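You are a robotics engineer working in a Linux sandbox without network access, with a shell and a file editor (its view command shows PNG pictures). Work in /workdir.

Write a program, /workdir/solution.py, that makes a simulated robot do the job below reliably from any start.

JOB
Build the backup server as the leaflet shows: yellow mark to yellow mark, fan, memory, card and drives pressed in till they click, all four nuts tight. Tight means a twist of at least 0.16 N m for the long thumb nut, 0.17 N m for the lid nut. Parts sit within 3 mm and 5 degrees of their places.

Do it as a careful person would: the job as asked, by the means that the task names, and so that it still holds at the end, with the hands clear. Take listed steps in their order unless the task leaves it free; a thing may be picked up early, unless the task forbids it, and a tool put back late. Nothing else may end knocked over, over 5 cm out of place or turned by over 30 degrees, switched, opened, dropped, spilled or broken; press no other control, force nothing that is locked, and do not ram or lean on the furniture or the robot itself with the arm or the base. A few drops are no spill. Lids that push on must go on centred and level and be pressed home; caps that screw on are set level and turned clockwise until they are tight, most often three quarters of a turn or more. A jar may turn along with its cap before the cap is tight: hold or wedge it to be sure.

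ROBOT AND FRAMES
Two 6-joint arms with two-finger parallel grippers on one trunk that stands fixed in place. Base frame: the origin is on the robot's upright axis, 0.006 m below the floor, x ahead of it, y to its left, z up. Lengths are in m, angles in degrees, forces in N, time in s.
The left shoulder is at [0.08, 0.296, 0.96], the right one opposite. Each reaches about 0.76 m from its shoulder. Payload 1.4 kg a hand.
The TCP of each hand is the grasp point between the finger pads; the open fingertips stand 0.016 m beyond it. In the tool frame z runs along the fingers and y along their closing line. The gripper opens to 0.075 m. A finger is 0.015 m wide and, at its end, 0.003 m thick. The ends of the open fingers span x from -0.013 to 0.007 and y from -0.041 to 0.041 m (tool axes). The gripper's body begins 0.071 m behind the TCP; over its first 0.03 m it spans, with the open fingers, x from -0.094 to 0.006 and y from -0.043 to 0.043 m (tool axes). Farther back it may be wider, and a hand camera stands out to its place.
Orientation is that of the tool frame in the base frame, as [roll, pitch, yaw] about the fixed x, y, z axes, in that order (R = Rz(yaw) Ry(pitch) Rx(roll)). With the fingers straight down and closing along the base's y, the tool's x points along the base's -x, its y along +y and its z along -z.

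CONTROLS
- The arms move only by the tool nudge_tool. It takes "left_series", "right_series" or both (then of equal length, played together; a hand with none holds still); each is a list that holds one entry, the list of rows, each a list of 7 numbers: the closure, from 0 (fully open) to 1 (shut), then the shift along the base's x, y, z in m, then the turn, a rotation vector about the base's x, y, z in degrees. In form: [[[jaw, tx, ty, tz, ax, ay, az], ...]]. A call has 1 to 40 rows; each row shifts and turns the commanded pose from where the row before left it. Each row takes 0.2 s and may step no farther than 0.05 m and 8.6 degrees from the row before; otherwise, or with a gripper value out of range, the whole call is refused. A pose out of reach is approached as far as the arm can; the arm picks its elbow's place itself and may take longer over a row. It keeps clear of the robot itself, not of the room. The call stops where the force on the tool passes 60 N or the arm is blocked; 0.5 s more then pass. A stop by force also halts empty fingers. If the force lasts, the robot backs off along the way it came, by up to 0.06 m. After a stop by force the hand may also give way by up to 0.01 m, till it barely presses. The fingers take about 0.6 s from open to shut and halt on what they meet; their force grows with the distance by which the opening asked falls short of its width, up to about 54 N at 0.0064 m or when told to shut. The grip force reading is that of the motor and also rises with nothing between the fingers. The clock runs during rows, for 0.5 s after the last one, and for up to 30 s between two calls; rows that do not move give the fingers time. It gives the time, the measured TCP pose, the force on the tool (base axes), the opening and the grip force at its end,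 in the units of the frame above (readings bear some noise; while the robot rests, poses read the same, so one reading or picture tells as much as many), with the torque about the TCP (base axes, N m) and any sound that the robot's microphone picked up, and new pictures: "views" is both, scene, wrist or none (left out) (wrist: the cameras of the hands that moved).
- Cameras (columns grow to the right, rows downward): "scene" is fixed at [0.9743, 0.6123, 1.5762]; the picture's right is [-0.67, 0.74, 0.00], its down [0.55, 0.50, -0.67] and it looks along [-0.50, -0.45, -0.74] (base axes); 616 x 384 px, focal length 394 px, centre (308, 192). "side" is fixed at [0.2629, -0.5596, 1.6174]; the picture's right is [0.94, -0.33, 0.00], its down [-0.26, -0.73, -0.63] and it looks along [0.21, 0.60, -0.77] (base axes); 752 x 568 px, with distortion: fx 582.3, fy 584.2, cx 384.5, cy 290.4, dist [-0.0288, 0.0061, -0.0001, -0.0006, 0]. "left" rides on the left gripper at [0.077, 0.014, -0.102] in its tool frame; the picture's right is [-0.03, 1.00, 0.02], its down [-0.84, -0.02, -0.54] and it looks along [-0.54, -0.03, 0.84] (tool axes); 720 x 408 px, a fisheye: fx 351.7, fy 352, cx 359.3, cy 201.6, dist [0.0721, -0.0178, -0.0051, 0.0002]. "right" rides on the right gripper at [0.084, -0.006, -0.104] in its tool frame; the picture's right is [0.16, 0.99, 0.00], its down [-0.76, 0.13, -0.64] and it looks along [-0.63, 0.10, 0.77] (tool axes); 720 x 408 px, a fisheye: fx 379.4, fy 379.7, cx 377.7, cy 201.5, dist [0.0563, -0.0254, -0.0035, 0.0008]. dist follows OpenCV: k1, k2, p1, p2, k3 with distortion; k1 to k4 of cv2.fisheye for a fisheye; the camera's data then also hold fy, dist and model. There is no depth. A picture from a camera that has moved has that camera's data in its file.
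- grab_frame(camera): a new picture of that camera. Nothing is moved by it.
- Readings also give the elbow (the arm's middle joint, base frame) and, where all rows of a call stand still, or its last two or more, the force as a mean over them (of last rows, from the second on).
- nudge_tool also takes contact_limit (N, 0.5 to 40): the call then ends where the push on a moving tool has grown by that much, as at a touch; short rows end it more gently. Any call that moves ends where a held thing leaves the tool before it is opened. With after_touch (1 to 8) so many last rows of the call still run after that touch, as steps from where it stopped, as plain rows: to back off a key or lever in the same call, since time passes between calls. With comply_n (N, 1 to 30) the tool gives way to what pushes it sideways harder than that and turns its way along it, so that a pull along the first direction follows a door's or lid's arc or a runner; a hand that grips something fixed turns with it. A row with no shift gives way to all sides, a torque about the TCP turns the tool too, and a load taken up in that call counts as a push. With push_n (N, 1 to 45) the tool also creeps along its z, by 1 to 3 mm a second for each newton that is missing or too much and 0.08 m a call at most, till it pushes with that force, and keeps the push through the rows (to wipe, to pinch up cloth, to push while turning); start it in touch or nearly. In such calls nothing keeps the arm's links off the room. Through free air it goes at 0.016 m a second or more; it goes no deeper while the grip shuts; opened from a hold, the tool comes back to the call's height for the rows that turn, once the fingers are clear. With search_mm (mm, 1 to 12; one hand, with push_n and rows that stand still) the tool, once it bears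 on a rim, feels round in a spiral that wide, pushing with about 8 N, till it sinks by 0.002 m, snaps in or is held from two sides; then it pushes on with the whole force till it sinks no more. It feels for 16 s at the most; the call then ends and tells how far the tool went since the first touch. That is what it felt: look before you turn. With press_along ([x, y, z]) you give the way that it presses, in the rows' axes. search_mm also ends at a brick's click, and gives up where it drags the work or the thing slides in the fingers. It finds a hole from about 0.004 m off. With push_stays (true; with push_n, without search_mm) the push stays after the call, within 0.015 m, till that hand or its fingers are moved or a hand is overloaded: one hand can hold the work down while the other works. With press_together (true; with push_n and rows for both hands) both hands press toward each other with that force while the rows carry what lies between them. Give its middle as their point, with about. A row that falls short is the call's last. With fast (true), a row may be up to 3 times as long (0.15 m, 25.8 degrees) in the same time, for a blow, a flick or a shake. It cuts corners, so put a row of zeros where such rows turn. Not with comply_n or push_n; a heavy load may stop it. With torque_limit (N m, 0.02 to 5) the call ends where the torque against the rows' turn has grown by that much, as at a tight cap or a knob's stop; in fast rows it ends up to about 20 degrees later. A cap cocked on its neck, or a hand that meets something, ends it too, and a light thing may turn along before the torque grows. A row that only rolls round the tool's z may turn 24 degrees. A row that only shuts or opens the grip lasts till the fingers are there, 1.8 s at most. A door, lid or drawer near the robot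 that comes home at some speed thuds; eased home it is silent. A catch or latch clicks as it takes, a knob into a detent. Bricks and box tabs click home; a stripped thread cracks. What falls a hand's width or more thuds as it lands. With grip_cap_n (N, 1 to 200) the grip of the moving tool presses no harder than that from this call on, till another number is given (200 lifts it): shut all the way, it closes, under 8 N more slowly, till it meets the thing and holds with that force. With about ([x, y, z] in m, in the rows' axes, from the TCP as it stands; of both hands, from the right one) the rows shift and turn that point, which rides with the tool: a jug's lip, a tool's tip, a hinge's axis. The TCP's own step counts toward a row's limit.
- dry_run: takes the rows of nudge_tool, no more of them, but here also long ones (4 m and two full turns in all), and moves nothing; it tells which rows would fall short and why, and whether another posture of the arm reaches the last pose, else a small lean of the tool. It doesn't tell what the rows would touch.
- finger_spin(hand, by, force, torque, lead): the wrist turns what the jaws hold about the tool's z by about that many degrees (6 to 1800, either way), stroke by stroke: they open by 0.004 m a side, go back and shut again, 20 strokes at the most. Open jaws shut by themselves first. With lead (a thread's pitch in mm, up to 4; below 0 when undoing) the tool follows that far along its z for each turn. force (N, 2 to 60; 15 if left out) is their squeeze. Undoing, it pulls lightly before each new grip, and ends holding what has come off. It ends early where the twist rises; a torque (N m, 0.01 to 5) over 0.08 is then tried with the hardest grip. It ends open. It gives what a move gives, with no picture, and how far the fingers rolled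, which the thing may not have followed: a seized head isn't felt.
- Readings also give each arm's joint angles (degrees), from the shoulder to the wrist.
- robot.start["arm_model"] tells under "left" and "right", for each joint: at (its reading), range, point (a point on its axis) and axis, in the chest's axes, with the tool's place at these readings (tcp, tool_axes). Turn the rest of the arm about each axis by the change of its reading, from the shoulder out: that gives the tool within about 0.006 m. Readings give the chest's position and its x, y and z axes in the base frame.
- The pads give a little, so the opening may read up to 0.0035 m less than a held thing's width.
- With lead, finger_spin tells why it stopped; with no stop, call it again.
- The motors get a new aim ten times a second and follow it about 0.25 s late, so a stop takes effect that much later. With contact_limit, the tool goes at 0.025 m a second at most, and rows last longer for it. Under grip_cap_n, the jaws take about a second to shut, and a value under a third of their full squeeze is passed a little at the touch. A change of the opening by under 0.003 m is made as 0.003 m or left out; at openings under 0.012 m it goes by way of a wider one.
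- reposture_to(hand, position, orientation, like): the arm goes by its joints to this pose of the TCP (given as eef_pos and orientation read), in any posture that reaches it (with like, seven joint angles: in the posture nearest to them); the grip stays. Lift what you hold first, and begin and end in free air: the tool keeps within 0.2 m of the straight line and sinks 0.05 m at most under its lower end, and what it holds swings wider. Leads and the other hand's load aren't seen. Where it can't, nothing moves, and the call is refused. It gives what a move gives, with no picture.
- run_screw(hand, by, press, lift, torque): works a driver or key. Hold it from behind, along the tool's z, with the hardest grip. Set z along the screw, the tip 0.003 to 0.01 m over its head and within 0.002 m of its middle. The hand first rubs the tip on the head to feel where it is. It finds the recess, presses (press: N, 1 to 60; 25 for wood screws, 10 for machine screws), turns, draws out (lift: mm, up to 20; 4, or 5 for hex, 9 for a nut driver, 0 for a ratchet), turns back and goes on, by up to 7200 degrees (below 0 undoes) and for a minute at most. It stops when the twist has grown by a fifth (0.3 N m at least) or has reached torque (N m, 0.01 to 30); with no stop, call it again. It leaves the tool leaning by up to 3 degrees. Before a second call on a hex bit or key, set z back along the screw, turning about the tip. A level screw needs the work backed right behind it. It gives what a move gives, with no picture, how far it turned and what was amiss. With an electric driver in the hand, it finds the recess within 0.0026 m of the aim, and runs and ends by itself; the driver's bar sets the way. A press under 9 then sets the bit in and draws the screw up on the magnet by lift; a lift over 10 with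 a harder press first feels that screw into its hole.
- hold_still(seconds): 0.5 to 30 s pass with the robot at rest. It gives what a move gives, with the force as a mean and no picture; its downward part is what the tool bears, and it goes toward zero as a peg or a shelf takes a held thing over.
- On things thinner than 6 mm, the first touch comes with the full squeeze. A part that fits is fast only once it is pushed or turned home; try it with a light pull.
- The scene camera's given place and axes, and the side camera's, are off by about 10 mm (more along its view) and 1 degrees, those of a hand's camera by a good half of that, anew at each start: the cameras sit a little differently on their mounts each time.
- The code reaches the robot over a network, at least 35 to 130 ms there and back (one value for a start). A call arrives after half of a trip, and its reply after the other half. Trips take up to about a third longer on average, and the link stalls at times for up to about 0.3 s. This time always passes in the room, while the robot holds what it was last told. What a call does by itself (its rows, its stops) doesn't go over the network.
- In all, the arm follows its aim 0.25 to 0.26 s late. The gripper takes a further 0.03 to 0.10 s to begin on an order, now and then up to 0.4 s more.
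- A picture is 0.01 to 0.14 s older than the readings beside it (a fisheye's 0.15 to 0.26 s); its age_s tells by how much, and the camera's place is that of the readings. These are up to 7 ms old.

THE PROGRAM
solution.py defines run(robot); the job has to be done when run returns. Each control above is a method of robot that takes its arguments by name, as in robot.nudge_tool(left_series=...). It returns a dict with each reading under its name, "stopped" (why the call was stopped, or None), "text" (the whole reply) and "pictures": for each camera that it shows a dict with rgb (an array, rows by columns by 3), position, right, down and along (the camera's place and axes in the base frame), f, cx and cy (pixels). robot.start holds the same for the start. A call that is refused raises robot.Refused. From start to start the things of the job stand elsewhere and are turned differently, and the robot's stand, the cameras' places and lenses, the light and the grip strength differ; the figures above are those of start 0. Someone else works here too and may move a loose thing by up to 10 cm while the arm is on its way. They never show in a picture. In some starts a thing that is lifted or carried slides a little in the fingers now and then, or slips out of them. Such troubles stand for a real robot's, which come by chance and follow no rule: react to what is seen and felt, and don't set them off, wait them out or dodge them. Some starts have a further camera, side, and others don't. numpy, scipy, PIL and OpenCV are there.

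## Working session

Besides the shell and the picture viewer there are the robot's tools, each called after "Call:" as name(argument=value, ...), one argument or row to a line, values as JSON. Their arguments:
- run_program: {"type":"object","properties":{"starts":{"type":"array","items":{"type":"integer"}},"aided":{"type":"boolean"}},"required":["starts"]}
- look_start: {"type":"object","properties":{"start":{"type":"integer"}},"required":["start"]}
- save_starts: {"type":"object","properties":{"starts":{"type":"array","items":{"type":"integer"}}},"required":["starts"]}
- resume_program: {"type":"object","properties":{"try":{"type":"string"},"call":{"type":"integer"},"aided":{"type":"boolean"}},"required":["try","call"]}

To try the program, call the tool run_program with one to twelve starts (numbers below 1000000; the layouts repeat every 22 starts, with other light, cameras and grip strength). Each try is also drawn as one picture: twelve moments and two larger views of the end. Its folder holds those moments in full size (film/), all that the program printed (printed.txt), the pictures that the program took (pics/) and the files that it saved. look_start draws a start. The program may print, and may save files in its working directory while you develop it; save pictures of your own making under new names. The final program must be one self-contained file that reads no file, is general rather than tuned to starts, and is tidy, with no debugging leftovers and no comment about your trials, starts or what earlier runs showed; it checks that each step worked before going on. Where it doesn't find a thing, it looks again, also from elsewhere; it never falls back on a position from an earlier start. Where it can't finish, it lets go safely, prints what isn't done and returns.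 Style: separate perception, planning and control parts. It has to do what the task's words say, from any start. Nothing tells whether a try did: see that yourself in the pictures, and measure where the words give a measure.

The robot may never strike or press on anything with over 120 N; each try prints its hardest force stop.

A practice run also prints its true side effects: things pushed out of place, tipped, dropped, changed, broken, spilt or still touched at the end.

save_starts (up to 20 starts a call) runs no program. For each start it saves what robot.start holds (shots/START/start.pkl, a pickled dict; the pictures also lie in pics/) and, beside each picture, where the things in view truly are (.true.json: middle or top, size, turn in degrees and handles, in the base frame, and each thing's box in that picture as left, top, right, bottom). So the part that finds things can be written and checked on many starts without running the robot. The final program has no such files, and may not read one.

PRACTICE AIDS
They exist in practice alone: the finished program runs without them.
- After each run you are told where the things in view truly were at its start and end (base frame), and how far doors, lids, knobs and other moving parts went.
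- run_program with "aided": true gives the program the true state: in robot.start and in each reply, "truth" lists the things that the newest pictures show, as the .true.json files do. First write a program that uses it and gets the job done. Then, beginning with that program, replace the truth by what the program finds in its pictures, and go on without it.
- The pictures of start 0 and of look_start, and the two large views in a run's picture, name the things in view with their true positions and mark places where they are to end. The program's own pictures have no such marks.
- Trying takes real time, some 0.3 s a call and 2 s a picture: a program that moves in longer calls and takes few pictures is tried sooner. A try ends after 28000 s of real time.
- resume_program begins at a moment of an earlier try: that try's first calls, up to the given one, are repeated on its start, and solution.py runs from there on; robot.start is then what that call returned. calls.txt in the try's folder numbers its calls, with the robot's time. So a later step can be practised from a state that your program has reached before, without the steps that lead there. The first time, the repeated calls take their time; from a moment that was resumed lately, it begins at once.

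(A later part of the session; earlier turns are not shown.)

```bash
cd /workdir; cat src/z_job.py
```

```text
# =============================================================================
# The job
# =============================================================================

# Stations of the left and the right camera over the table: bearing, radius, height, tilt, lean and roll.
HALF_SWEEP = [((-5, 0.30, 0.94, -12, 0, 0), (42, 0.33, 0.94, -5, 0, -20)),
              ((0, 0.42, 0.95, 8, -15, 80), (30, 0.46, 0.95, 15, 10, -90)),
              ((0, 0.44, 0.95, 10, 10, -80), (20, 0.44, 0.95, 10, -10, 70))]
SWEEP = np.array([[(-22, 0.36, 0.94, 0, -10, 70)] * 2, *HALF_SWEEP, *(pair[::-1] for pair in HALF_SWEEP[::-1]),
                  [(-40, 0.26, 0.95, -12, 0, 0)] * 2])
TRIES = 7


class Job:
    """The leaflet's steps in their order, each checked before the next."""

    def __init__(self, robot):
        self.scene = Scene(robot.start)
        self.rig = Rig(robot, self.scene)
        self.hands = Hands(self.rig)
        self.sweeps = 0
        self.board_home = None
        self.placed, self.clicked, self.done = {}, set(), set()

    def look_round(self):
        """Surveys the table with the free hands, each time from other places."""
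        free = [arm for arm in self.scene.arms if not arm.load]
        for arm in self.scene.arms if self.scene.frame.found else []:
            self.hands.park(arm)
        for arm in free:
            self.rig.open(arm)
        change = np.sin(2.2 * self.sweeps) * np.array([(10, 0.02, 0, 8, 0, 25), (-10, 0.02, 0, 8, 0, -25)])
        self.sweeps += 1
        Survey(self.scene, self.rig.sweep(free, np.maximum(SWEEP + change, (-40, 0, 0, -90, -90, -180)))).find_all()

    def find(self, things, sweeps):
        for _ in range(sweeps):
            if not all(thing.found for thing in things):
                self.look_round()

    def bring_frame(self, stage):
        """Slides the frame to where the arms can do a stage, after putting aside what lies in its way."""
        scene, hands = self.scene, self.hands
        self.empty_hands()
        for _ in range(4):
            way = frame_way(scene, stage)
            if not way:
                return
            for part in in_the_way(scene, way):
                hold = way_aside(scene, part, way)[0]
                hands.pick(hold, part)
                hands.set_down(hold.arm, way_aside(scene, part, way, present_hold(hold.arm))[1])
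            hands.slide(scene.frame, first_leg(way))

    def bring_board(self, seats):
        """Slides the parts board for a while, if parts for these seats are too far off on it or shut in behind it."""
        board = self.scene.board
        way = board_way(self.scene, seats) if board.found else []
        if way:
            self.board_home = way[0] if self.board_home is None else self.board_home
            self.hands.slide(board, first_leg(way))

    def return_board(self):
        board = self.scene.board
        for _ in range(2):
            if self.board_home is not None and norm(step_between(board.pose, self.board_home) * (1, 1, 0, 0, 0, 0.1)) > 0.025:
                self.hands.slide(board, [board.pose, self.board_home])

    def fetch(self, seat):
        """Gets a part for the seat into a hand that can seat it, and gives their fitting."""
        scene, hands = self.scene, self.hands
        for _ in range(6):
            if not any(arm.load for arm in scene.arms):
                self.pick_for(seat)
            arm, = (arm for arm in scene.arms if arm.load)
            move = Itinerary(scene, arm.load, seat).from_hold(present_hold(arm))
            if move.action == SEAT:
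                return Fitting(hands, arm, arm.load, seat, move.target)
            if move.action is None:
                break
            (hands.hand_over if move.action == HAND_OVER else hands.set_down)(arm, move.target)
        raise Setback(f'the {seat.kind.name} does not come to lie right in a hand')

    def pick_for(self, seat):
        scene = self.scene
        self.find([part for part in scene.parts if part.kind is seat.kind], 1)
        moves = {part: Itinerary(scene, part, seat).from_rest() for part in scene.loose_parts() if part.kind is seat.kind}
        if not any(move.action for move in moves.values()):
            self.bring_board([seat])
            for part in moves:
                scene.lose(part)
            raise Setback(f'no {seat.kind.name} was within reach')
        part = min(moves, key=lambda part: moves[part].cost)
        self.hands.pick(moves[part].hold, part)

    def fit(self, fitting, *steps):
        """Takes a part through the steps of its fitting, and leaves it in its seat."""
        seat = fitting.seat
        self.rig.clicked = seat in self.clicked
        try:
            for step in steps:
                step()
        except Setback:
            if not fitting.is_fast:
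                raise
        self.placed[seat] = fitting.part
        self.hands.let_go(fitting.arm, self.scene.frame)
        if seat.kind in (PROCESSOR, SINK, LID):
            lying = stepped(fitting.twin, np.clip(fitting.offset(), -0.02, 0.02) * (1, 1, 0, 0, 0, 1))
            fitting.part.put(self.scene.frame, self.scene.seat_pose(seat) @ lying, doubt((1.5, 1.5, 0.7), (0.4, 0.4, 1.5)))
        self.inspect(seat, fitting.watchers)

    def place(self, seat):
        self.clicked.discard(seat)
        fitting = self.fetch(seat)
        fitting.come_over()
        steps = [fitting.lay] if seat.kind is PROCESSOR else [fitting.enter] + [fitting.press_in] * seat.clicks
        self.fit(fitting, *steps)

    def press_again(self, seat):
        """Takes a new hold on a thin part where it stands, to set it upright and press it in."""
        part = self.placed[seat]
        hold = Itinerary(self.scene, part, seat).best_hold()
        self.hands.take(hold, part)
        del self.placed[seat]
        fitting = Fitting(self.hands, hold.arm, part, seat, np.eye(4))
        self.fit(fitting, fitting.post_watcher, fitting.look, fitting.straighten, fitting.press, fitting.press_in)

    def errors(self, seat):
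        """How far the part in a seat is from home: sideways, upwards, and in degrees."""
        part, home = self.placed[seat], self.scene.seat_pose(seat)
        step = step_between(home, part.pose)
        return norm(step[:2]), step[2], part.kind.apart(home, part.pose)

    def inspect(self, seat, arms):
        """Looks at the part in a seat; one that has come out of it counts as loose again."""
        scene, part = self.scene, self.placed[seat]
        if self.rig.clicked and seat.clicks:
            self.clicked.add(seat)
            part.put(scene.frame, scene.seat_pose(seat), doubt((0.7, 0.7, 1.2), 0.8 + 4 * unit(np.array(seat.slot))))
        self.rig.clicked = False
        seen = self.hands.examine(arms, part)
        aside, height, angle = self.errors(seat)
        if aside > 4.5 * MM or height > (seat.entered + 2) * MM or angle > 20 or not (seen or seat in self.clicked):
            del self.placed[seat]
            part.ride_on(scene.table, doubt(2, 5))
            part.parent = part.parent if seen else None
            raise Setback(f'the {part.kind.name} has not stayed in its seat')

    def bed_in(self, seat):
        """Rubs the processor about under the fingertips, so that it drops off the rim of its socket."""
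        scene, part = self.scene, self.placed[seat]
        hold = touch_on(scene, part, seat)
        self.hands.touch(hold, part)
        part.ride_on(hold.arm.tool, doubt(0, 0))
        try:
            fitting = Fitting(self.hands, hold.arm, part, seat, np.eye(4))
            fitting.rub(star_strokes(6, 8, fitting.radius), -np.inf)
            self.rig.lead({hold.arm: [hold.arm.tool.pose]})
        finally:
            part.put(scene.frame, scene.seat_pose(seat), doubt(1.5, 2))
        self.hands.withdraw(hold.arm)
        self.rig.open(hold.arm)
        self.inspect(seat, [hold.arm])

    def press_home(self, seat):
        """Presses a part down with the fingertips, towards its higher end."""
        part = self.placed[seat]
        end = np.array(seat.slot) * MM
        hold = touch_on(self.scene, part, seat, end * np.clip(part.pose[2, :3] @ end / (3 * MM), -0.6, 0.6))
        self.hands.touch(hold, part)
        self.hands.press_on(hold.arm, carry(hold.arm.tool.pose, FINGERTIPS))
        self.hands.withdraw(hold.arm)
        part.loosen(doubt((0.5, 0.5, 3), 2))
        self.inspect(seat, [hold.arm])

    def screw_down(self, seat):
        spanner = Spanner(self.hands, self.placed[seat], seat)
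        tight = spanner.run_down()
        self.placed[seat].put(self.scene.frame, self.scene.seat_pose(seat), doubt((0.5, 0.5, 1.5 if tight else 5), 1))
        self.inspect(seat, [spanner.arm])
        if not tight:
            raise Setback(f'the {seat.kind.name} is not tight yet')

    def is_home(self, seat):
        aside, height, angle = self.errors(seat)
        return aside < 3 * MM and height < 2.8 * MM and (angle < 4 or seat.kind.round) and (seat in self.clicked) == seat.clicks

    def install(self, seat):
        if seat in self.done:
            self.done.remove(seat)
            self.inspect(seat, [])
        if seat not in self.placed:
            self.place(seat)
        if seat.kind is PROCESSOR:
            self.bed_in(seat)
        elif seat.kind.round:
            self.screw_down(seat)
        elif seat.clicks and not self.is_home(seat):
            (self.press_again if seat.kind in THIN else self.press_home)(seat)
        elif not self.is_home(seat):
            self.placed.pop(seat).ride_on(self.scene.table, doubt(1, 2))
        if seat not in self.placed or not self.is_home(seat):
            raise Setback(f'the {seat.kind.name} is not home yet')
        self.done.add(seat)

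    def recover(self):
        """Gets the hands into free air, and sees what they still hold."""
        for arm in self.scene.arms:
            with suppress(Setback):
                if not arm.load:
                    self.rig.open(arm, arm.opening + RELEASE_SPREAD)
                if arm.tool.pose[2, 3] < self.scene.table.pose[2, 3] + 0.16:
                    self.rig.lead({arm: [raised(arm, arm.tool.pose, 0.035, 0)]})
                if arm.load:
                    self.hands.check_load(arm)

    def empty_hands(self):
        """Sets down in the open what the hands hold."""
        for arm in self.scene.arms:
            if arm.load:
                self.hands.set_down(arm, way_aside(self.scene, arm.load, [self.scene.frame.pose] * 2, present_hold(arm))[1])

    def persist(self, step, *arguments, tries=TRIES):
        """Tries a step till it works, taking stock anew now and then, and tells whether it did."""
        for attempt in range(tries):
            self.scene.variety = min(attempt, 3)
            try:
                if attempt % 3 == 2 and any(arm.load and arm.load.kind in DETOURS[STAND] for arm in self.scene.arms):
                    self.empty_hands()
                if attempt and (attempt % 3 == 2 or step != self.install):
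                    self.look_round()
                step(*arguments)
                return True
            except (Setback, ValueError) as setback:
                print(f'Setback: {setback}.')
                self.recover()
        return False

    def build(self):
        """Goes through the stages. Before the lid goes on, the parts that can be knocked aslant are checked again."""
        self.find(self.scene.things, 2)
        self.find([self.scene.frame], 2)
        for stage in STAGES if self.scene.frame.found else []:
            self.persist(self.bring_frame, stage, tries=4)
            if stage in (SLOTS, BAYS):
                self.persist(self.bring_board, stage, tries=3)
            if not all(self.persist(self.install, seat) for seat in stage + SLOTS * (stage is BAYS)):
                return
            self.persist(self.return_board, tries=4)

    def finish(self):
        """Lets go, puts the board back, gets the hands clear, and tells what is left undone."""
        for step in self.empty_hands, self.return_board, *(partial(self.hands.park, arm) for arm in self.scene.arms):
            with suppress(Setback):
                step()
        undone = [seat.kind.name for seat in SEATS if seat not in self.done]
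        print(f'Not done: {", ".join(undone)}.' if undone else 'The server is built.')


def run(robot):
    job = Job(robot)
    try:
        job.build()
    finally:
        job.finish()
```

```bash
cd /workdir; cat src/m_hands.py
```

```text
# =============================================================================
# Control: taking things and letting them go
# =============================================================================

GRIP_FORCES = {PROCESSOR: 12}
PRESSES = 12, 22, 32, 42, 50


class Hands:
    """What the hands can do with the things of the job."""

    def __init__(self, rig):
        self.rig, self.scene = rig, rig.scene

    def park(self, arm):
        pose = polar_pose(arm, -35, 0.25, 0.99)
        if norm(step_between(arm.tool.pose, pose)[:3]) > 0.03:
            self.rig.travel(arm, pose)

    def watch(self, arm, points):
        """Brings a free hand's camera to where it sees the points, and tells whether there was such a place."""
        for pose in itertools.islice(vantages(self.scene, arm, points), 6):
            with suppress(Setback):
                self.rig.travel(arm, pose, FULL_OPENING)
                return True
        return False

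    def examine(self, arms, part):
        """Looks at a part in the server from where these hands are, or else from better places; tells whether it was seen."""
        things = dict.fromkeys(self.scene.landmarks() + [part])
        return bool(arms) and part in self.rig.look(arms, things) or any(
            self.watch(arm, outposts(part)) and part in self.rig.look([arm], things) for arm in self.scene.arms)

    def reach_for(self, hold, part):
        """Puts the open fingers round a part, looking on the way."""
        rig, scene, arm, planned = self.rig, self.scene, hold.arm, part.pose @ hold.pose
        rig.travel(arm, planned @ shift(z=-APPROACH), opening_for(hold.width))
        part.loosen(0.05 * AT_REST)
        if part not in rig.look([arm], scene.landmarks_near(part.middle) + [part]) and part in scene.loose_parts():
            scene.lose(part)
            raise Setback(f'the {part.kind.name} is no longer where it was')
        if norm(step_between(planned, part.pose @ hold.pose)[:3]) > 0.018:
            raise Setback(f'the {part.kind.name} has been moved')
        rig.settle(arm, part.pose @ hold.pose @ shift(z=-0.8 * APPROACH), 1.5 * MM, 3)
        rig.settle(arm, part.pose @ hold.pose @ shift(z=-6 * MM), 1.5 * MM, 2)
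        rig.look([arm], [part])
        rig.settle(arm, part.pose @ hold.pose, 0.6 * MM, 5)
        if norm(step_between(arm.tool.pose, part.pose @ hold.pose)[:3] * (1, 1, 0.6)) > 5 * MM:
            self.withdraw(arm)
            raise Setback(f'the fingers do not get round the {part.kind.name}')

    def grip(self, hold, part):
        """Shuts the fingers on a part, and opens them again unless they find it as wide as it should be."""
        arm = hold.arm
        self.rig.shut(arm, GRIP_FORCES.get(part.kind, FULL_GRIP))
        if not max(hold.width - 5 * MM, 1.5 * MM) < arm.opening < hold.width + 2.5 * MM:
            self.rig.open(arm, hold.width + PICK_SPREAD)
            self.withdraw(arm)
            part.loosen(doubt(4, 8))
            raise Setback(f'the fingers have missed the {part.kind.name}')

    def adopt(self, arm, part):
        """Takes it that the part rides in the hand from now on, squared up by the pads."""
        local = squared(part.kind, inverse(arm.tool.pose) @ part.pose)
        part.put(arm.tool, arm.tool.pose @ local, doubt((2.5, 1, 3.5), (1.5, 3, 1)))
        arm.load = part

    def take(self, hold, part):
        self.park(self.scene.other(hold.arm))
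        self.reach_for(hold, part)
        self.grip(hold, part)
        self.adopt(hold.arm, part)

    def pick(self, hold, part):
        """Takes a part and lifts it, straight up as far as the arm can."""
        arm = hold.arm
        self.take(hold, part)
        self.rig.lead({arm: [raised(arm, arm.tool.pose, height, 0) for height in (0.012, 0.024, 0.036)]}, 0.007)
        self.check_load(arm)

    def check_load(self, arm):
        """Sees how the part sits in the fingers, if it still does."""
        part = arm.load
        part.loosen(arm.slip(0.5))
        if not self.rig.look([arm], [part]):
            part.loosen(arm.slip(3))
            self.rig.look([arm], [part])
        if arm.opening < 1.2 * MM:
            arm.load = part.parent = None
            raise Setback(f'the {part.kind.name} has slipped out of the fingers')

    def hand_over(self, arm, taking):
        """Passes the part to the other hand in the air."""
        part, giving = arm.load, present_hold(arm)
        self.park(taking.arm)
        meeting = meeting_pose(self.scene, giving, taking)
        if meeting is None:
            raise Setback('the hands have no room to meet')
        self.rig.travel(arm, meeting @ giving.pose)
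        with suppress(Setback):
            self.rig.travel(taking.arm, part.pose @ taking.pose @ shift(z=-2 * APPROACH), taking.width + 2 * PICK_SPREAD)
            self.rig.look(self.scene.arms, [part])
        self.reach_for(taking, part)
        self.grip(taking, part)
        self.let_go(arm, taking.arm.tool, PICK_SPREAD)
        self.adopt(taking.arm, part)
        self.park(arm)
        self.check_load(taking.arm)

    def set_down(self, arm, rest):
        """Leaves the part in a pose in the open."""
        rig, scene, part = self.rig, self.scene, arm.load
        self.park(scene.other(arm))
        rig.travel(arm, shift(z=0.025) @ rest @ inverse(part.local))
        rig.look([arm], dict.fromkeys(scene.landmarks_near(rest[:3, 3]) + scene.landmarks()))
        self.check_load(arm)
        rig.settle(arm, shift(z=6 * MM) @ rest @ inverse(part.local), MM, 3)
        rig.lead({arm: [shift(z=-3 * MM) @ rest @ inverse(part.local)]}, 0.003)
        rig.lead({arm: [rest @ inverse(part.local)]}, 0.003, -2.5 * Z, part.middle)
        self.let_go(arm, scene.bearer(part.middle), PICK_SPREAD)
        rig.look([arm], [part])

    def let_go(self, arm, support, spread=RELEASE_SPREAD):
        """Leaves the part to what now bears it."""
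        part = arm.load
        self.rig.lead({arm: [arm.tool.pose]})
        part.ride_on(support, doubt(1, 1.5))
        arm.load = None
        self.rig.open(arm, arm.opening + spread + 2 * MM)
        self.withdraw(arm)

    def slide(self, thing, way):
        """Takes hold of the frame or the parts board, and slides it over the table."""
        rig, holds = self.rig, sliding_holds(self.scene, thing, way)
        arms = [hold.arm for hold in holds]
        for arm in self.scene.arms:
            self.park(arm)
        for arm, grasp, width in holds:
            rig.travel(arm, raised(arm, thing.pose @ grasp @ shift(z=-APPROACH), 0.02), width + 2 * PICK_SPREAD)
            if not rig.look([arm], [thing]) or norm(step_between(way[0], thing.pose)[:3]) > 0.025:
                raise Setback(f'the {thing.kind.name} is no longer where it was')
        for (arm, grasp, _), back in pairs(holds, (0.8 * APPROACH, 0)):
            rig.settle(arm, thing.pose @ grasp @ shift(z=-back), MM, 3)
        try:
            for arm, _, width in holds:
                rig.shut(arm, 25 if len(holds) > 1 else 45)
                if abs(arm.opening - width) > 6 * MM:
                    raise Setback(f'the fingers have missed the {thing.kind.name}')
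            moves = swept([thing.pose, *way[1:]]) @ inverse(thing.pose)
            rig.haul({arm: moves @ arm.tool.pose for arm in arms})
            thing.local = inverse(thing.base) @ moves[-1] @ thing.pose
        finally:
            thing.loosen(ON_TABLE)
            rig.lead({arm: [arm.tool.pose] for arm in arms})
            for arm, _, width in holds:
                rig.open(arm, width + 2 * PICK_SPREAD)
                self.withdraw(arm)
        rig.look(arms, [thing])
        for arm in arms:
            self.park(arm)

    def withdraw(self, arm):
        """Draws the fingers back along their length, as far as the arm can."""
        poses = arm.tool.pose @ np.array([shift(z=-share * APPROACH) for share in (0.4, 0.8, 1.1)])
        self.rig.lead({arm: poses[:max(1, np.isfinite(strain(arm, poses, 0)).sum())]})

    def press_on(self, arm, point):
        """Presses down at a point that the hand or its load touches, harder and harder till something clicks.

        Tells whether the robot itself was in the way of that."""
        rig, pose = self.rig, arm.tool.pose
        with suppress(Setback):
            for force in PRESSES:
                rig.lead({arm: [pose]}, 0.008, -force * Z, point)
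                if rig.clicked or rig.fell_short or pose[2, 3] - arm.tool.pose[2, 3] > (10 + 0.2 * force) * MM:
                    break
        hindered = rig.fell_short and not rig.clicked
        rig.lead({arm: [shift(z=min(arm.tool.pose[2, 3] + 4 * MM - pose[2, 3], 0)) @ pose]}, 0.03)
        return hindered

    def touch(self, hold, part):
        """Stands the shut fingertips on a part."""
        rig, arm = self.rig, hold.arm
        self.park(self.scene.other(arm))
        rig.travel(arm, part.pose @ hold.pose @ shift(z=-0.02), 0.04)
        rig.look([arm], self.scene.landmarks() + [part])
        rig.shut(arm, FULL_GRIP)
        rig.settle(arm, shift(z=4 * MM) @ part.pose @ hold.pose, MM, 4)
        rig.lead({arm: [shift(z=-3 * MM) @ part.pose @ hold.pose]}, 0.003)
```

```bash
cd /workdir; cat src/l_rig.py src/o_fitting.py src/p_nuts.py
```

```text
# =============================================================================
# Control: moving the arms and the fingers
# =============================================================================

MOST_ROWS = 40
JOINT_STIFFNESS = np.array([1.4, 1.3, 1.5, 0.19, 0.19, 0.19])  # N m for a degree
MOST_SAG = np.array([1.3, 1.8, 2.8, 1.8, 1.5, 1.5])
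TO_ROW = np.repeat([1, 180 / np.pi], 3)
FULL_GRIP = 200


class Rig:
    """The robot's controls. Poses given to it are true ones; it allows for sag and for the readings' errors."""

    def __init__(self, robot, scene):
        self.robot, self.scene = robot, scene
        self.closure = {arm: 0.0 for arm in scene.arms}
        self.command = {arm: arm.reading for arm in scene.arms}
        self.sag = {arm: np.zeros(6) for arm in scene.arms}
        self.clicked = self.fell_short = False

    def nudge(self, steps, **options):
        """One call with each arm's steps. The robot leaves out what follows a row that it cannot finish.

        A stop leaves the command at the farthest pose reached, from which the arm may then spring back."""
        series = {arm.name + '_series': [np.insert(own * TO_ROW, 0, self.closure[arm], axis=1).tolist()]
                  for arm, own in steps.items()}
        before = {arm: arm.reading for arm in steps}
        try:
            reply = self.robot.nudge_tool(**series, **options)
        except self.robot.Refused as refusal:
            raise Setback(f'the robot refuses a move ({refusal})') from refusal
        self.scene.read(reply)
        self.clicked |= bool(re.search('heard.*(snap|click)', reply['text']))
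        shortfall = re.search(r'(\w+) hand out of reach.*?row (\d+).*?short by ([\d.]+) m', reply['text'])
        self.fell_short = bool(shortfall)
        for arm, own in steps.items():
            if shortfall:
                own = own[:int(shortfall[2])].copy()
                own[-1] *= 1 - (shortfall[1] == arm.name) * min(1, float(shortfall[3]) / (norm(own[-1, :3]) + 1e-6))
            self.command[arm] = reduce(stepped, own, self.command[arm])
            if reply['stopped']:
                self.command[arm] = max(arm.reading, before[arm], key=lambda pose: pose[:3, 3] @ own[:, :3].sum(0))
                self.sag[arm] = np.zeros(6)
        if reply['stopped']:
            raise Setback(reply['stopped'].split(';')[0])
        return reply

    def play(self, commands, stride=0.04, **options):
        """Takes the commands of one arm or both through poses, in rows no longer than the stride."""
        steps = np.zeros((len(commands), max(len(poses) for poses in commands.values()), 6))
        for own, (arm, poses) in zip(steps, commands.items()):
            own[:len(poses)] = steps_through([self.command[arm], *poses])
        widest = np.radians(16 if options.get('fast') else min(8.2, 1000 * stride))
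        shares = np.maximum(norm(steps[..., :3]) / stride, norm(steps[..., 3:]) / widest).max(0).astype(int) + 1
        steps = np.repeat(steps / shares[:, None], shares, axis=1)
        for batch in np.array_split(steps, 1 + (shares.sum() - 1) // MOST_ROWS, axis=1):
            reply = self.nudge(dict(zip(commands, batch)), **options)
            if self.fell_short:
                break
        return reply

    def wait(self, arms, rows=1, **options):
        return self.play({arm: [self.command[arm]] * rows for arm in arms}, **options)

    def sweep(self, arms, stations):
        """Takes cameras through stations high over the table, and gives the replies with their pictures."""
        replies = []
        for pair in stations:
            goals = {arm: polar_pose(arm, *station) for arm, station in zip(self.scene.arms, pair) if arm in arms}
            self.swing({arm: [arm.linkage.angles, arm.linkage.backward(goal)] for arm, goal in goals.items()})
            replies.append(self.wait(arms, views='wrist'))
        return replies

    def sights(self, arms):
        pictures = self.wait(arms, views='wrist')['pictures']
        return [Sight(self.scene, arm, pictures[arm.name]) for arm in arms]

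    def look(self, arms, things):
        """Brings things up to date from new pictures, and gives those that were seen."""
        sights = self.sights(arms)
        return [thing for thing in things if track(sights, thing)]

    def open(self, arm, width=FULL_OPENING, tolerance=MM):
        self.closure[arm] = max(0.0, 1 - width / FULL_OPENING)
        if abs(arm.opening - min(width, FULL_OPENING)) > tolerance:
            self.wait([arm], 2)

    def shut(self, arm, force):
        self.closure[arm] = 1.0
        self.wait([arm], 3, grip_cap_n=force)

    def learn_sag(self, arm):
        """Takes the gap between command and reading, if sag can explain it, as the one at which the tool presses on nothing."""
        gap = arm.linkage.backward(self.command[arm]) - arm.linkage.angles
        self.sag[arm] = gap / max(1, *abs(gap) / MOST_SAG)

    def commands_for(self, arm, angles):
        """The commands for these angles. An elbow that would be too straight is bent so that the hand stays on its line."""
        angles = angles + self.sag[arm]
        angles = angles + np.maximum(JOINT_LOW[2] - angles[..., 2:3], 0) * (0, -0.49, 1, -0.51, 0, 0)
        return arm.linkage.forward(np.clip(angles, JOINT_LOW, JOINT_HIGH))[0]

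    def swing(self, ways):
        """Takes one arm or both through joint angles in free air, gently at both ends."""
        commands = {}
        for arm, stops in ways.items():
            angles = np.vstack([stops[0]] + [joint_line(arm, a, b, 0.028) for a, b in zip(stops, stops[1:])])
            eased = [angles[:2].mean(0), *angles[1:-1], angles[-2:].mean(0), angles[-1]]
            commands[arm] = self.commands_for(arm, np.array(eased))
        self.play(commands)
        for arm in ways:
            self.float(arm)

    def float(self, arm):
        """Learns from an arm that touches nothing where its command truly is."""
        self.learn_sag(arm)
        self.command[arm] = arm.linkage.forward(arm.linkage.angles + self.sag[arm])[0]

    def travel(self, arm, goal, opening=None):
        """Goes to a pose by a free way. An empty hand can take a new opening: as it goes, if it starts in the open."""
        stops = route(self.scene, arm, goal, opening or 0.0)
        if opening and hand_gaps(arm, np.array([arm.tool.pose] * 3), np.linspace(arm.opening, opening, 3), self.scene.bodies()).min() > 5 * MM:
            self.closure[arm] = max(0.0, 1 - opening / FULL_OPENING)
        self.swing({arm: stops})
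        if self.fell_short and norm(step_between(arm.tool.pose, goal)[:3]) > 0.02:
            raise Setback(f'the {arm.name} arm is hindered by the robot itself')
        if opening:
            self.open(arm, opening, 4 * MM)

    def lead(self, paths, stride=0.01, force=np.zeros(3), at=np.zeros(3), **options):
        """Takes one tool or both straight through poses. Held up there, a tool would exert the force at that point."""
        commands = {}
        for arm, poses in paths.items():
            angles = arm.linkage.angles_for(np.array([arm.tool.pose, *poses]) @ inverse(arm.tool.local))
            wound = force @ np.degrees(arm.linkage.twists(at)[:3]) / JOINT_STIFFNESS
            turns = angles[1:] - angles[0]
            idle = (arm.linkage.slack + np.sign(turns) * BACKLASH) * np.minimum(abs(turns) / BACKLASH, 1)
            commands[arm] = self.commands_for(arm, arm.linkage.angles + turns + idle + wound)
        return self.play(commands, stride, **options)

    def haul(self, paths):
        """Leads tools that drag something over the table, and then makes up for how far they trail."""
        self.lead(paths, 0.006)
        aims = {arm: poses[-1] for arm, poses in paths.items()}
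        for _ in range(2):
            aims = {arm: stepped(aims[arm], step_between(arm.tool.pose, poses[-1]) * (0.7, 0.7, 0, 0, 0, 0.7))
                    for arm, poses in paths.items()}
            self.lead({arm: [aim] for arm, aim in aims.items()}, 0.006)

    def settle(self, arm, goal, tolerance=0.5 * MM, tries=6):
        """Goes straight to a pose in free air, and makes up for sag and friction till the readings agree."""
        for _ in range(tries):
            if norm(step_between(arm.tool.pose, goal) * (1, 1, 0.5, 0.06, 0.06, 0.06)) > tolerance:
                self.lead({arm: [goal]})
                self.learn_sag(arm)


# =============================================================================
# Control: fitting a part into its seat
# =============================================================================

TOUCH = 3.0
WEDGED = 3.2 * MM


def offset(place=(0, 0, 0), spin=(0, 0, 0)):
    return np.r_[place, spin].astype(float)


def star_strokes(first, count, radius):
    """Aims that criss-cross a growing circle and turn a part of that radius to and fro."""
    for k in range(first, first + count):
        reach = min(1 + 0.15 * k, 3.2) * MM
        yield offset(reach * turn(Z, 153 * k)[:3, 0], 0.4 * reach * np.sin(1.9 * k) / radius * Z)


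class Fitting:
    """A part that goes with a hand, and its seat. Offsets are steps from home, in the frame's axes."""

    def __init__(self, hands, arm, part, seat, twin):
        self.hands, self.rig, self.scene = hands, hands.rig, hands.scene
        self.arm, self.part, self.seat, self.twin = arm, part, seat, twin
        self.entered = seat.entered * MM * self.scene.scale
        self.radius = norm(part.kind.model.corners[:, :2]).max()
        self.watchers = [arm]

    @property
    def depth(self):
        """The height at which the part can first touch, or the fingertips if they reach below it."""
        return self.seat.depth * MM * self.scene.scale - min(0, carry(inverse(self.part.local), BLADE_CORNERS)[:, 2].min() + MM)

    @property
    def is_fast(self):
        """Whether the part sits so fast that lifting it would lift the frame."""
        return self.seat.clicks and (self.rig.clicked or self.part.kind in ON_EDGE and self.is_below(WEDGED, 7 * MM))

    def is_below(self, height, play):
        return self.offset()[2] < height and norm(self.offset()[:2]) < play

    def offset(self):
        return step_between(self.twin, inverse(self.scene.seat_pose(self.seat)) @ self.part.pose)

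    def tool_at(self, aim, height):
        return self.scene.seat_pose(self.seat) @ shift(z=height) @ stepped(self.twin, aim) @ inverse(self.part.local)

    def miss(self, aim):
        """How far the part is beside an aim, at its worse end."""
        step = self.offset() - aim
        return norm(step[:2]) + (0 if self.part.kind.round else 0.7 * self.radius * abs(step[5]))

    def look(self):
        """Tells whether both the part and the server were seen."""
        self.part.loosen(self.arm.slip(0.15))
        self.arm.tool.loosen(doubt((1, 1, 1.6), 0.4))
        self.scene.frame.loosen(doubt((0.2, 0.2, 0), (0, 0, 0.1)))
        seen = self.rig.look(self.watchers, self.scene.landmarks() + [self.part])
        return self.part in seen and len(seen) > 1

    def post_watcher(self):
        """Brings the other hand's camera to the side of the seat."""
        skin, other = self.part.kind.model.skin, self.scene.other(self.arm)
        foot = thinned(skin[skin[:, 2] < skin[:, 2].min() + MM], self.radius / 2)
        foot = (foot + MM * (unit(foot * (1, 1, 0)) - Z)) * self.scene.scale
        posted = self.hands.watch(other, carry(shift(z=self.depth + 5 * MM) @ self.scene.seat_pose(self.seat) @ self.twin, foot))
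        self.watchers = [self.arm, other] if posted else [self.arm]

    def come_over(self):
        low = self.tool_at(offset(), self.depth + 0.01)
        self.rig.travel(self.arm, raised(self.arm, low, 0.008 + 0.1 * self.radius, 0.2))
        self.post_watcher()
        self.part.loosen(self.arm.slip(0.7))

    def hover(self, height, tolerance):
        """Holds the part that high over its seat, looking and correcting till it is seen to be there."""
        for _ in range(4):
            if not (self.look() or self.look()):
                raise Setback(f'the {self.part.kind.name} cannot be seen over its seat')
            uneven = abs(self.offset()[2] - height) + self.radius * norm(self.offset()[3:5])
            if self.miss(offset()) < tolerance and uneven < 2 * tolerance + 1.5 * MM:
                return
            self.rig.settle(self.arm, self.tool_at(offset(), height), 0.6 * tolerance, 4)

    def touch_down(self, aim, height):
        """Lowers the part till it bears lightly on what is at that height."""
        self.rig.lead({self.arm: [self.tool_at(aim, height - 2 * MM)]}, 0.003)
        self.bear(aim, -TOUCH * Z)

    def land(self):
        self.hover(self.depth + 7 * MM + 0.05 * self.radius, 3 * MM)
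        self.hover(self.depth + 2 * MM + 0.015 * self.radius, MM)
        self.touch_down(offset(), self.depth)

    def bear(self, aim, force):
        """Leads the part to an offset at its present height, where it presses with a force (the frame's axes)."""
        pose = self.tool_at(aim, self.offset()[2])
        self.rig.lead({self.arm: [pose]}, 0.004, self.scene.frame.pose[:3, :3] @ force, self.part.pose[:3, 3])

    def rub(self, strokes, until):
        """Slides the part about till it has sunk to a height, with as much drag as its friction needs."""
        drag, bias = 0.6, offset()
        for aim in strokes:
            here = self.offset()
            if here[2] < until or norm(here[:2]) > 6 * MM:
                return
            way = unit((aim - here)[:3] * (1, 1, 0))
            self.bear(aim + bias, drag * way - TOUCH * Z)
            miss = (aim - self.offset())[:3] * (1, 1, 0)
            drag = np.clip(drag + 0.15 * miss @ way / MM, 0, 3)
            bias = np.clip(bias + offset(0.3 * miss), -3 * MM, 3 * MM)

    def sink(self):
        """Takes the part, once it has entered, as far down as it goes under a light push."""
        heights, push = [np.inf, self.offset()[2]], (2.6 if self.part.kind in THIN else 1.5) * TOUCH
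        for k in range(14):
            self.bear(self.offset() * (0.7, 0.7, 0, 0, 0, 0.5), 0.5 * turn(Z, 153 * k)[:3, 0] - push * Z)
            heights.append(self.offset()[2])
            if heights[-3] - heights[-1] < 0.7 * MM:
                return

    def feel(self, low_enough):
        """Rubs the part about on the mouth of its seat, looking now and then, and tells whether it has gone in."""
        play = (4 if self.part.kind in ON_EDGE else 2.2) * MM
        for first in 0, 6, 12:
            self.rub([offset(), *star_strokes(first, 6, self.radius)], self.entered)
            if self.is_below(self.entered, 6 * MM) or self.part.kind in THIN and self.is_below(self.depth, 2 * MM):
                self.sink()
            self.look()
            if self.is_fast or self.is_below(low_enough, play):
                return True
            if not self.is_below(np.inf, 6 * MM) or self.is_below(self.entered, np.inf):
                break
        return False

    def enter(self):
        """Gets the part into its seat; where it doesn't go, lifts it and begins anew. A slot's mouth may be tight."""
        for attempt in range(4):
            self.land()
            if self.feel(self.entered + 0.5 * MM * attempt * (self.part.kind in THIN)):
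                return
            self.rig.lead({self.arm: [shift(z=self.depth + 0.014 - self.offset()[2]) @ self.arm.tool.pose]}, 0.005)
        raise Setback(f'the {self.part.kind.name} does not go into its seat')

    def centre(self, aim):
        """Lifts the part off and sets it on again till it is seen to bear where it is aimed, across its slot."""
        bias, along = offset(), offset(unit(np.array(self.seat.slot)))
        for _ in range(4):
            aim = aim * (1 - along) + along * self.offset() * self.is_below(self.entered, 4 * MM)
            if self.miss(aim) > MM:
                height = self.offset()[2]
                self.rig.settle(self.arm, self.tool_at(aim + bias, height + 3 * MM), 0.5 * MM, 4)
                self.touch_down(aim + bias, height)
                self.look()
                bias += 0.6 * (aim - self.offset()) * (1, 1, 0, 0, 0, 1)

    def straighten(self):
        """Sets the part upright in its slot, where it has room to lean."""
        bias = offset()
        for _ in range(3):
            if norm(self.offset()[3:5]) > np.radians(2):
                self.bear(bias, -TOUCH * Z)
                self.look()
                bias -= 0.6 * np.clip(self.offset(), -0.1, 0.1) * (0, 0, 0, 1, 1, 0)

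    def press(self):
        if self.hands.press_on(self.arm, carry(self.arm.tool.pose, PADS)):
            self.hands.park(self.scene.other(self.arm))
            self.hands.press_on(self.arm, carry(self.arm.tool.pose, PADS))
            self.post_watcher()
        self.part.loosen(self.arm.slip(0.6))
        self.look()

    def press_in(self):
        """Presses the part in till it clicks or stands safely; where it doesn't go, tries a little to either side."""
        across, thin = unit(np.cross(Z, self.seat.slot)), self.part.kind in THIN
        for aside in 0, 1.3, -1.3, 0, 2.2, -2.2:
            if thin and not self.is_fast:
                self.centre(offset(aside * MM * across))
                if not self.is_below(self.depth + 0.3 * MM, 4 * MM):
                    break
            if not self.rig.clicked:
                self.press()
            if thin and self.is_fast:
                self.straighten()
            if self.rig.clicked or (self.is_fast and aside < 0 if thin else self.offset()[2] < self.entered):
                return
        raise Setback(f'the {self.part.kind.name} does not go into its slot')

    def lay(self):
        """Stands the fingertips on the rim of the seat, so that the part between them can drop in."""
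        self.land()
        for _ in range(4):
            self.look()
            if norm(self.offset()[:2]) < 0.5 * MM:
                return
            self.rub([offset()] * 3, -np.inf)


# =============================================================================
# Control: running a nut down its stud
# =============================================================================

PITCH = 0.8 * MM
RUNNING_GRIP = 25
# Twists in N m as read, with the wrist's own friction: where a nut begins to resist, what it has to
# withstand bout after bout while the fingers slip round it, and what it has to withstand but once.
SNUG, FIRM, TIGHT = 0.16, 0.22, 0.36


class Spanner:
    """A hand that turns a nut clockwise, stroke by stroke. Its angles count about the stud."""

    def __init__(self, hands, nut, seat):
        self.hands, self.rig, self.scene = hands, hands.rig, hands.scene
        self.nut, self.seat = nut, seat
        self.hold, self.angles = widest_stroke(self.scene, nut, seat)
        self.arm = self.hold.arm
        self.height = self.seen_height()

    def seen_height(self):
        return (inverse(self.scene.seat_pose(self.seat)) @ self.nut.pose)[2, 3]

    def tool_at(self, angles):
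        return self.scene.seat_pose(self.seat) @ shift(z=max(self.height, 0)) @ turn(Z, angles) @ self.hold.pose

    def twist(self, angles, **options):
        """Turns through the angles, bearing down a little, and gives the twist (N m) that is left against it."""
        self.rig.lead({self.arm: self.tool_at(angles)}, 0.04, -1.5 * Z, self.arm.tool.pose[:3, 3], **options)
        return self.arm.torque[2]

    def grip(self, force):
        self.rig.shut(self.arm, force)
        if abs(self.arm.opening - self.hold.width) > 4.5 * MM:
            raise Setback(f'the fingers have missed the {self.nut.kind.name}')

    def swing_back(self, angles):
        self.rig.open(self.arm, self.hold.width + PICK_SPREAD)
        self.rig.lead({self.arm: self.tool_at(angles)}, 0.04, fast=True)
        self.rig.settle(self.arm, self.tool_at(self.angles[0]), 1.5 * MM, 2)

    def stroke(self):
        """Grips lightly, turns as far as the hand can, and lets go. Gives the twist that was met."""
        self.grip(RUNNING_GRIP)
        met = self.twist(self.angles[1:], fast=True)
        self.height -= 0.8 * PITCH * np.ptp(self.angles) / 360
        self.swing_back(self.angles[::-1])
        return met

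    def come_on(self):
        self.hands.park(self.scene.other(self.arm))
        self.rig.travel(self.arm, self.tool_at(self.angles[0]) @ shift(z=-APPROACH), self.hold.width + PICK_SPREAD)
        self.rig.look([self.arm], self.scene.landmarks() + [self.nut])
        self.height = self.seen_height()
        for back in 0.7 * APPROACH, 0:
            self.rig.settle(self.arm, self.tool_at(self.angles[0]) @ shift(z=-back), MM, 2)

    def bout(self):
        """Twists a little at a time with the hardest grip, while the nut is neither loose nor tight. Gives the twist met."""
        self.grip(FULL_GRIP)
        met = []
        for angle in np.unique(np.minimum((3, 5, 8, 12, 20, 30, 45, 60), np.ptp(self.angles))):
            met.append(self.twist(self.angles[:1] - angle))
            if sum(met[-2:]) > 2 * TIGHT or len(met) > 3 and max(met[-2:]) < SNUG:
                break
        self.swing_back(self.angles[0] - np.linspace(angle, 0, 3))
        return np.mean(met[-2:])

    def run_down(self):
        """Turns the nut till it is tight, or has had many more turns than its stud calls for."""
        self.come_on()
        snug, bouts, tight = self.height < 3 * MM, [], False
        for _ in range(30 + int(2 * self.seat.depth * MM / PITCH * 360 / np.ptp(self.angles))):
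            bouts = bouts + [self.bout()] if snug else []
            snug = (max(bouts[-2:]) if snug else self.stroke()) > SNUG
            tight = bool(bouts) and (bouts[-1] > TIGHT or len(bouts) > 6 and np.mean(bouts[-5:]) > FIRM or len(bouts) > 15)
            if tight:
                break
        self.hands.withdraw(self.arm)
        return tight
```

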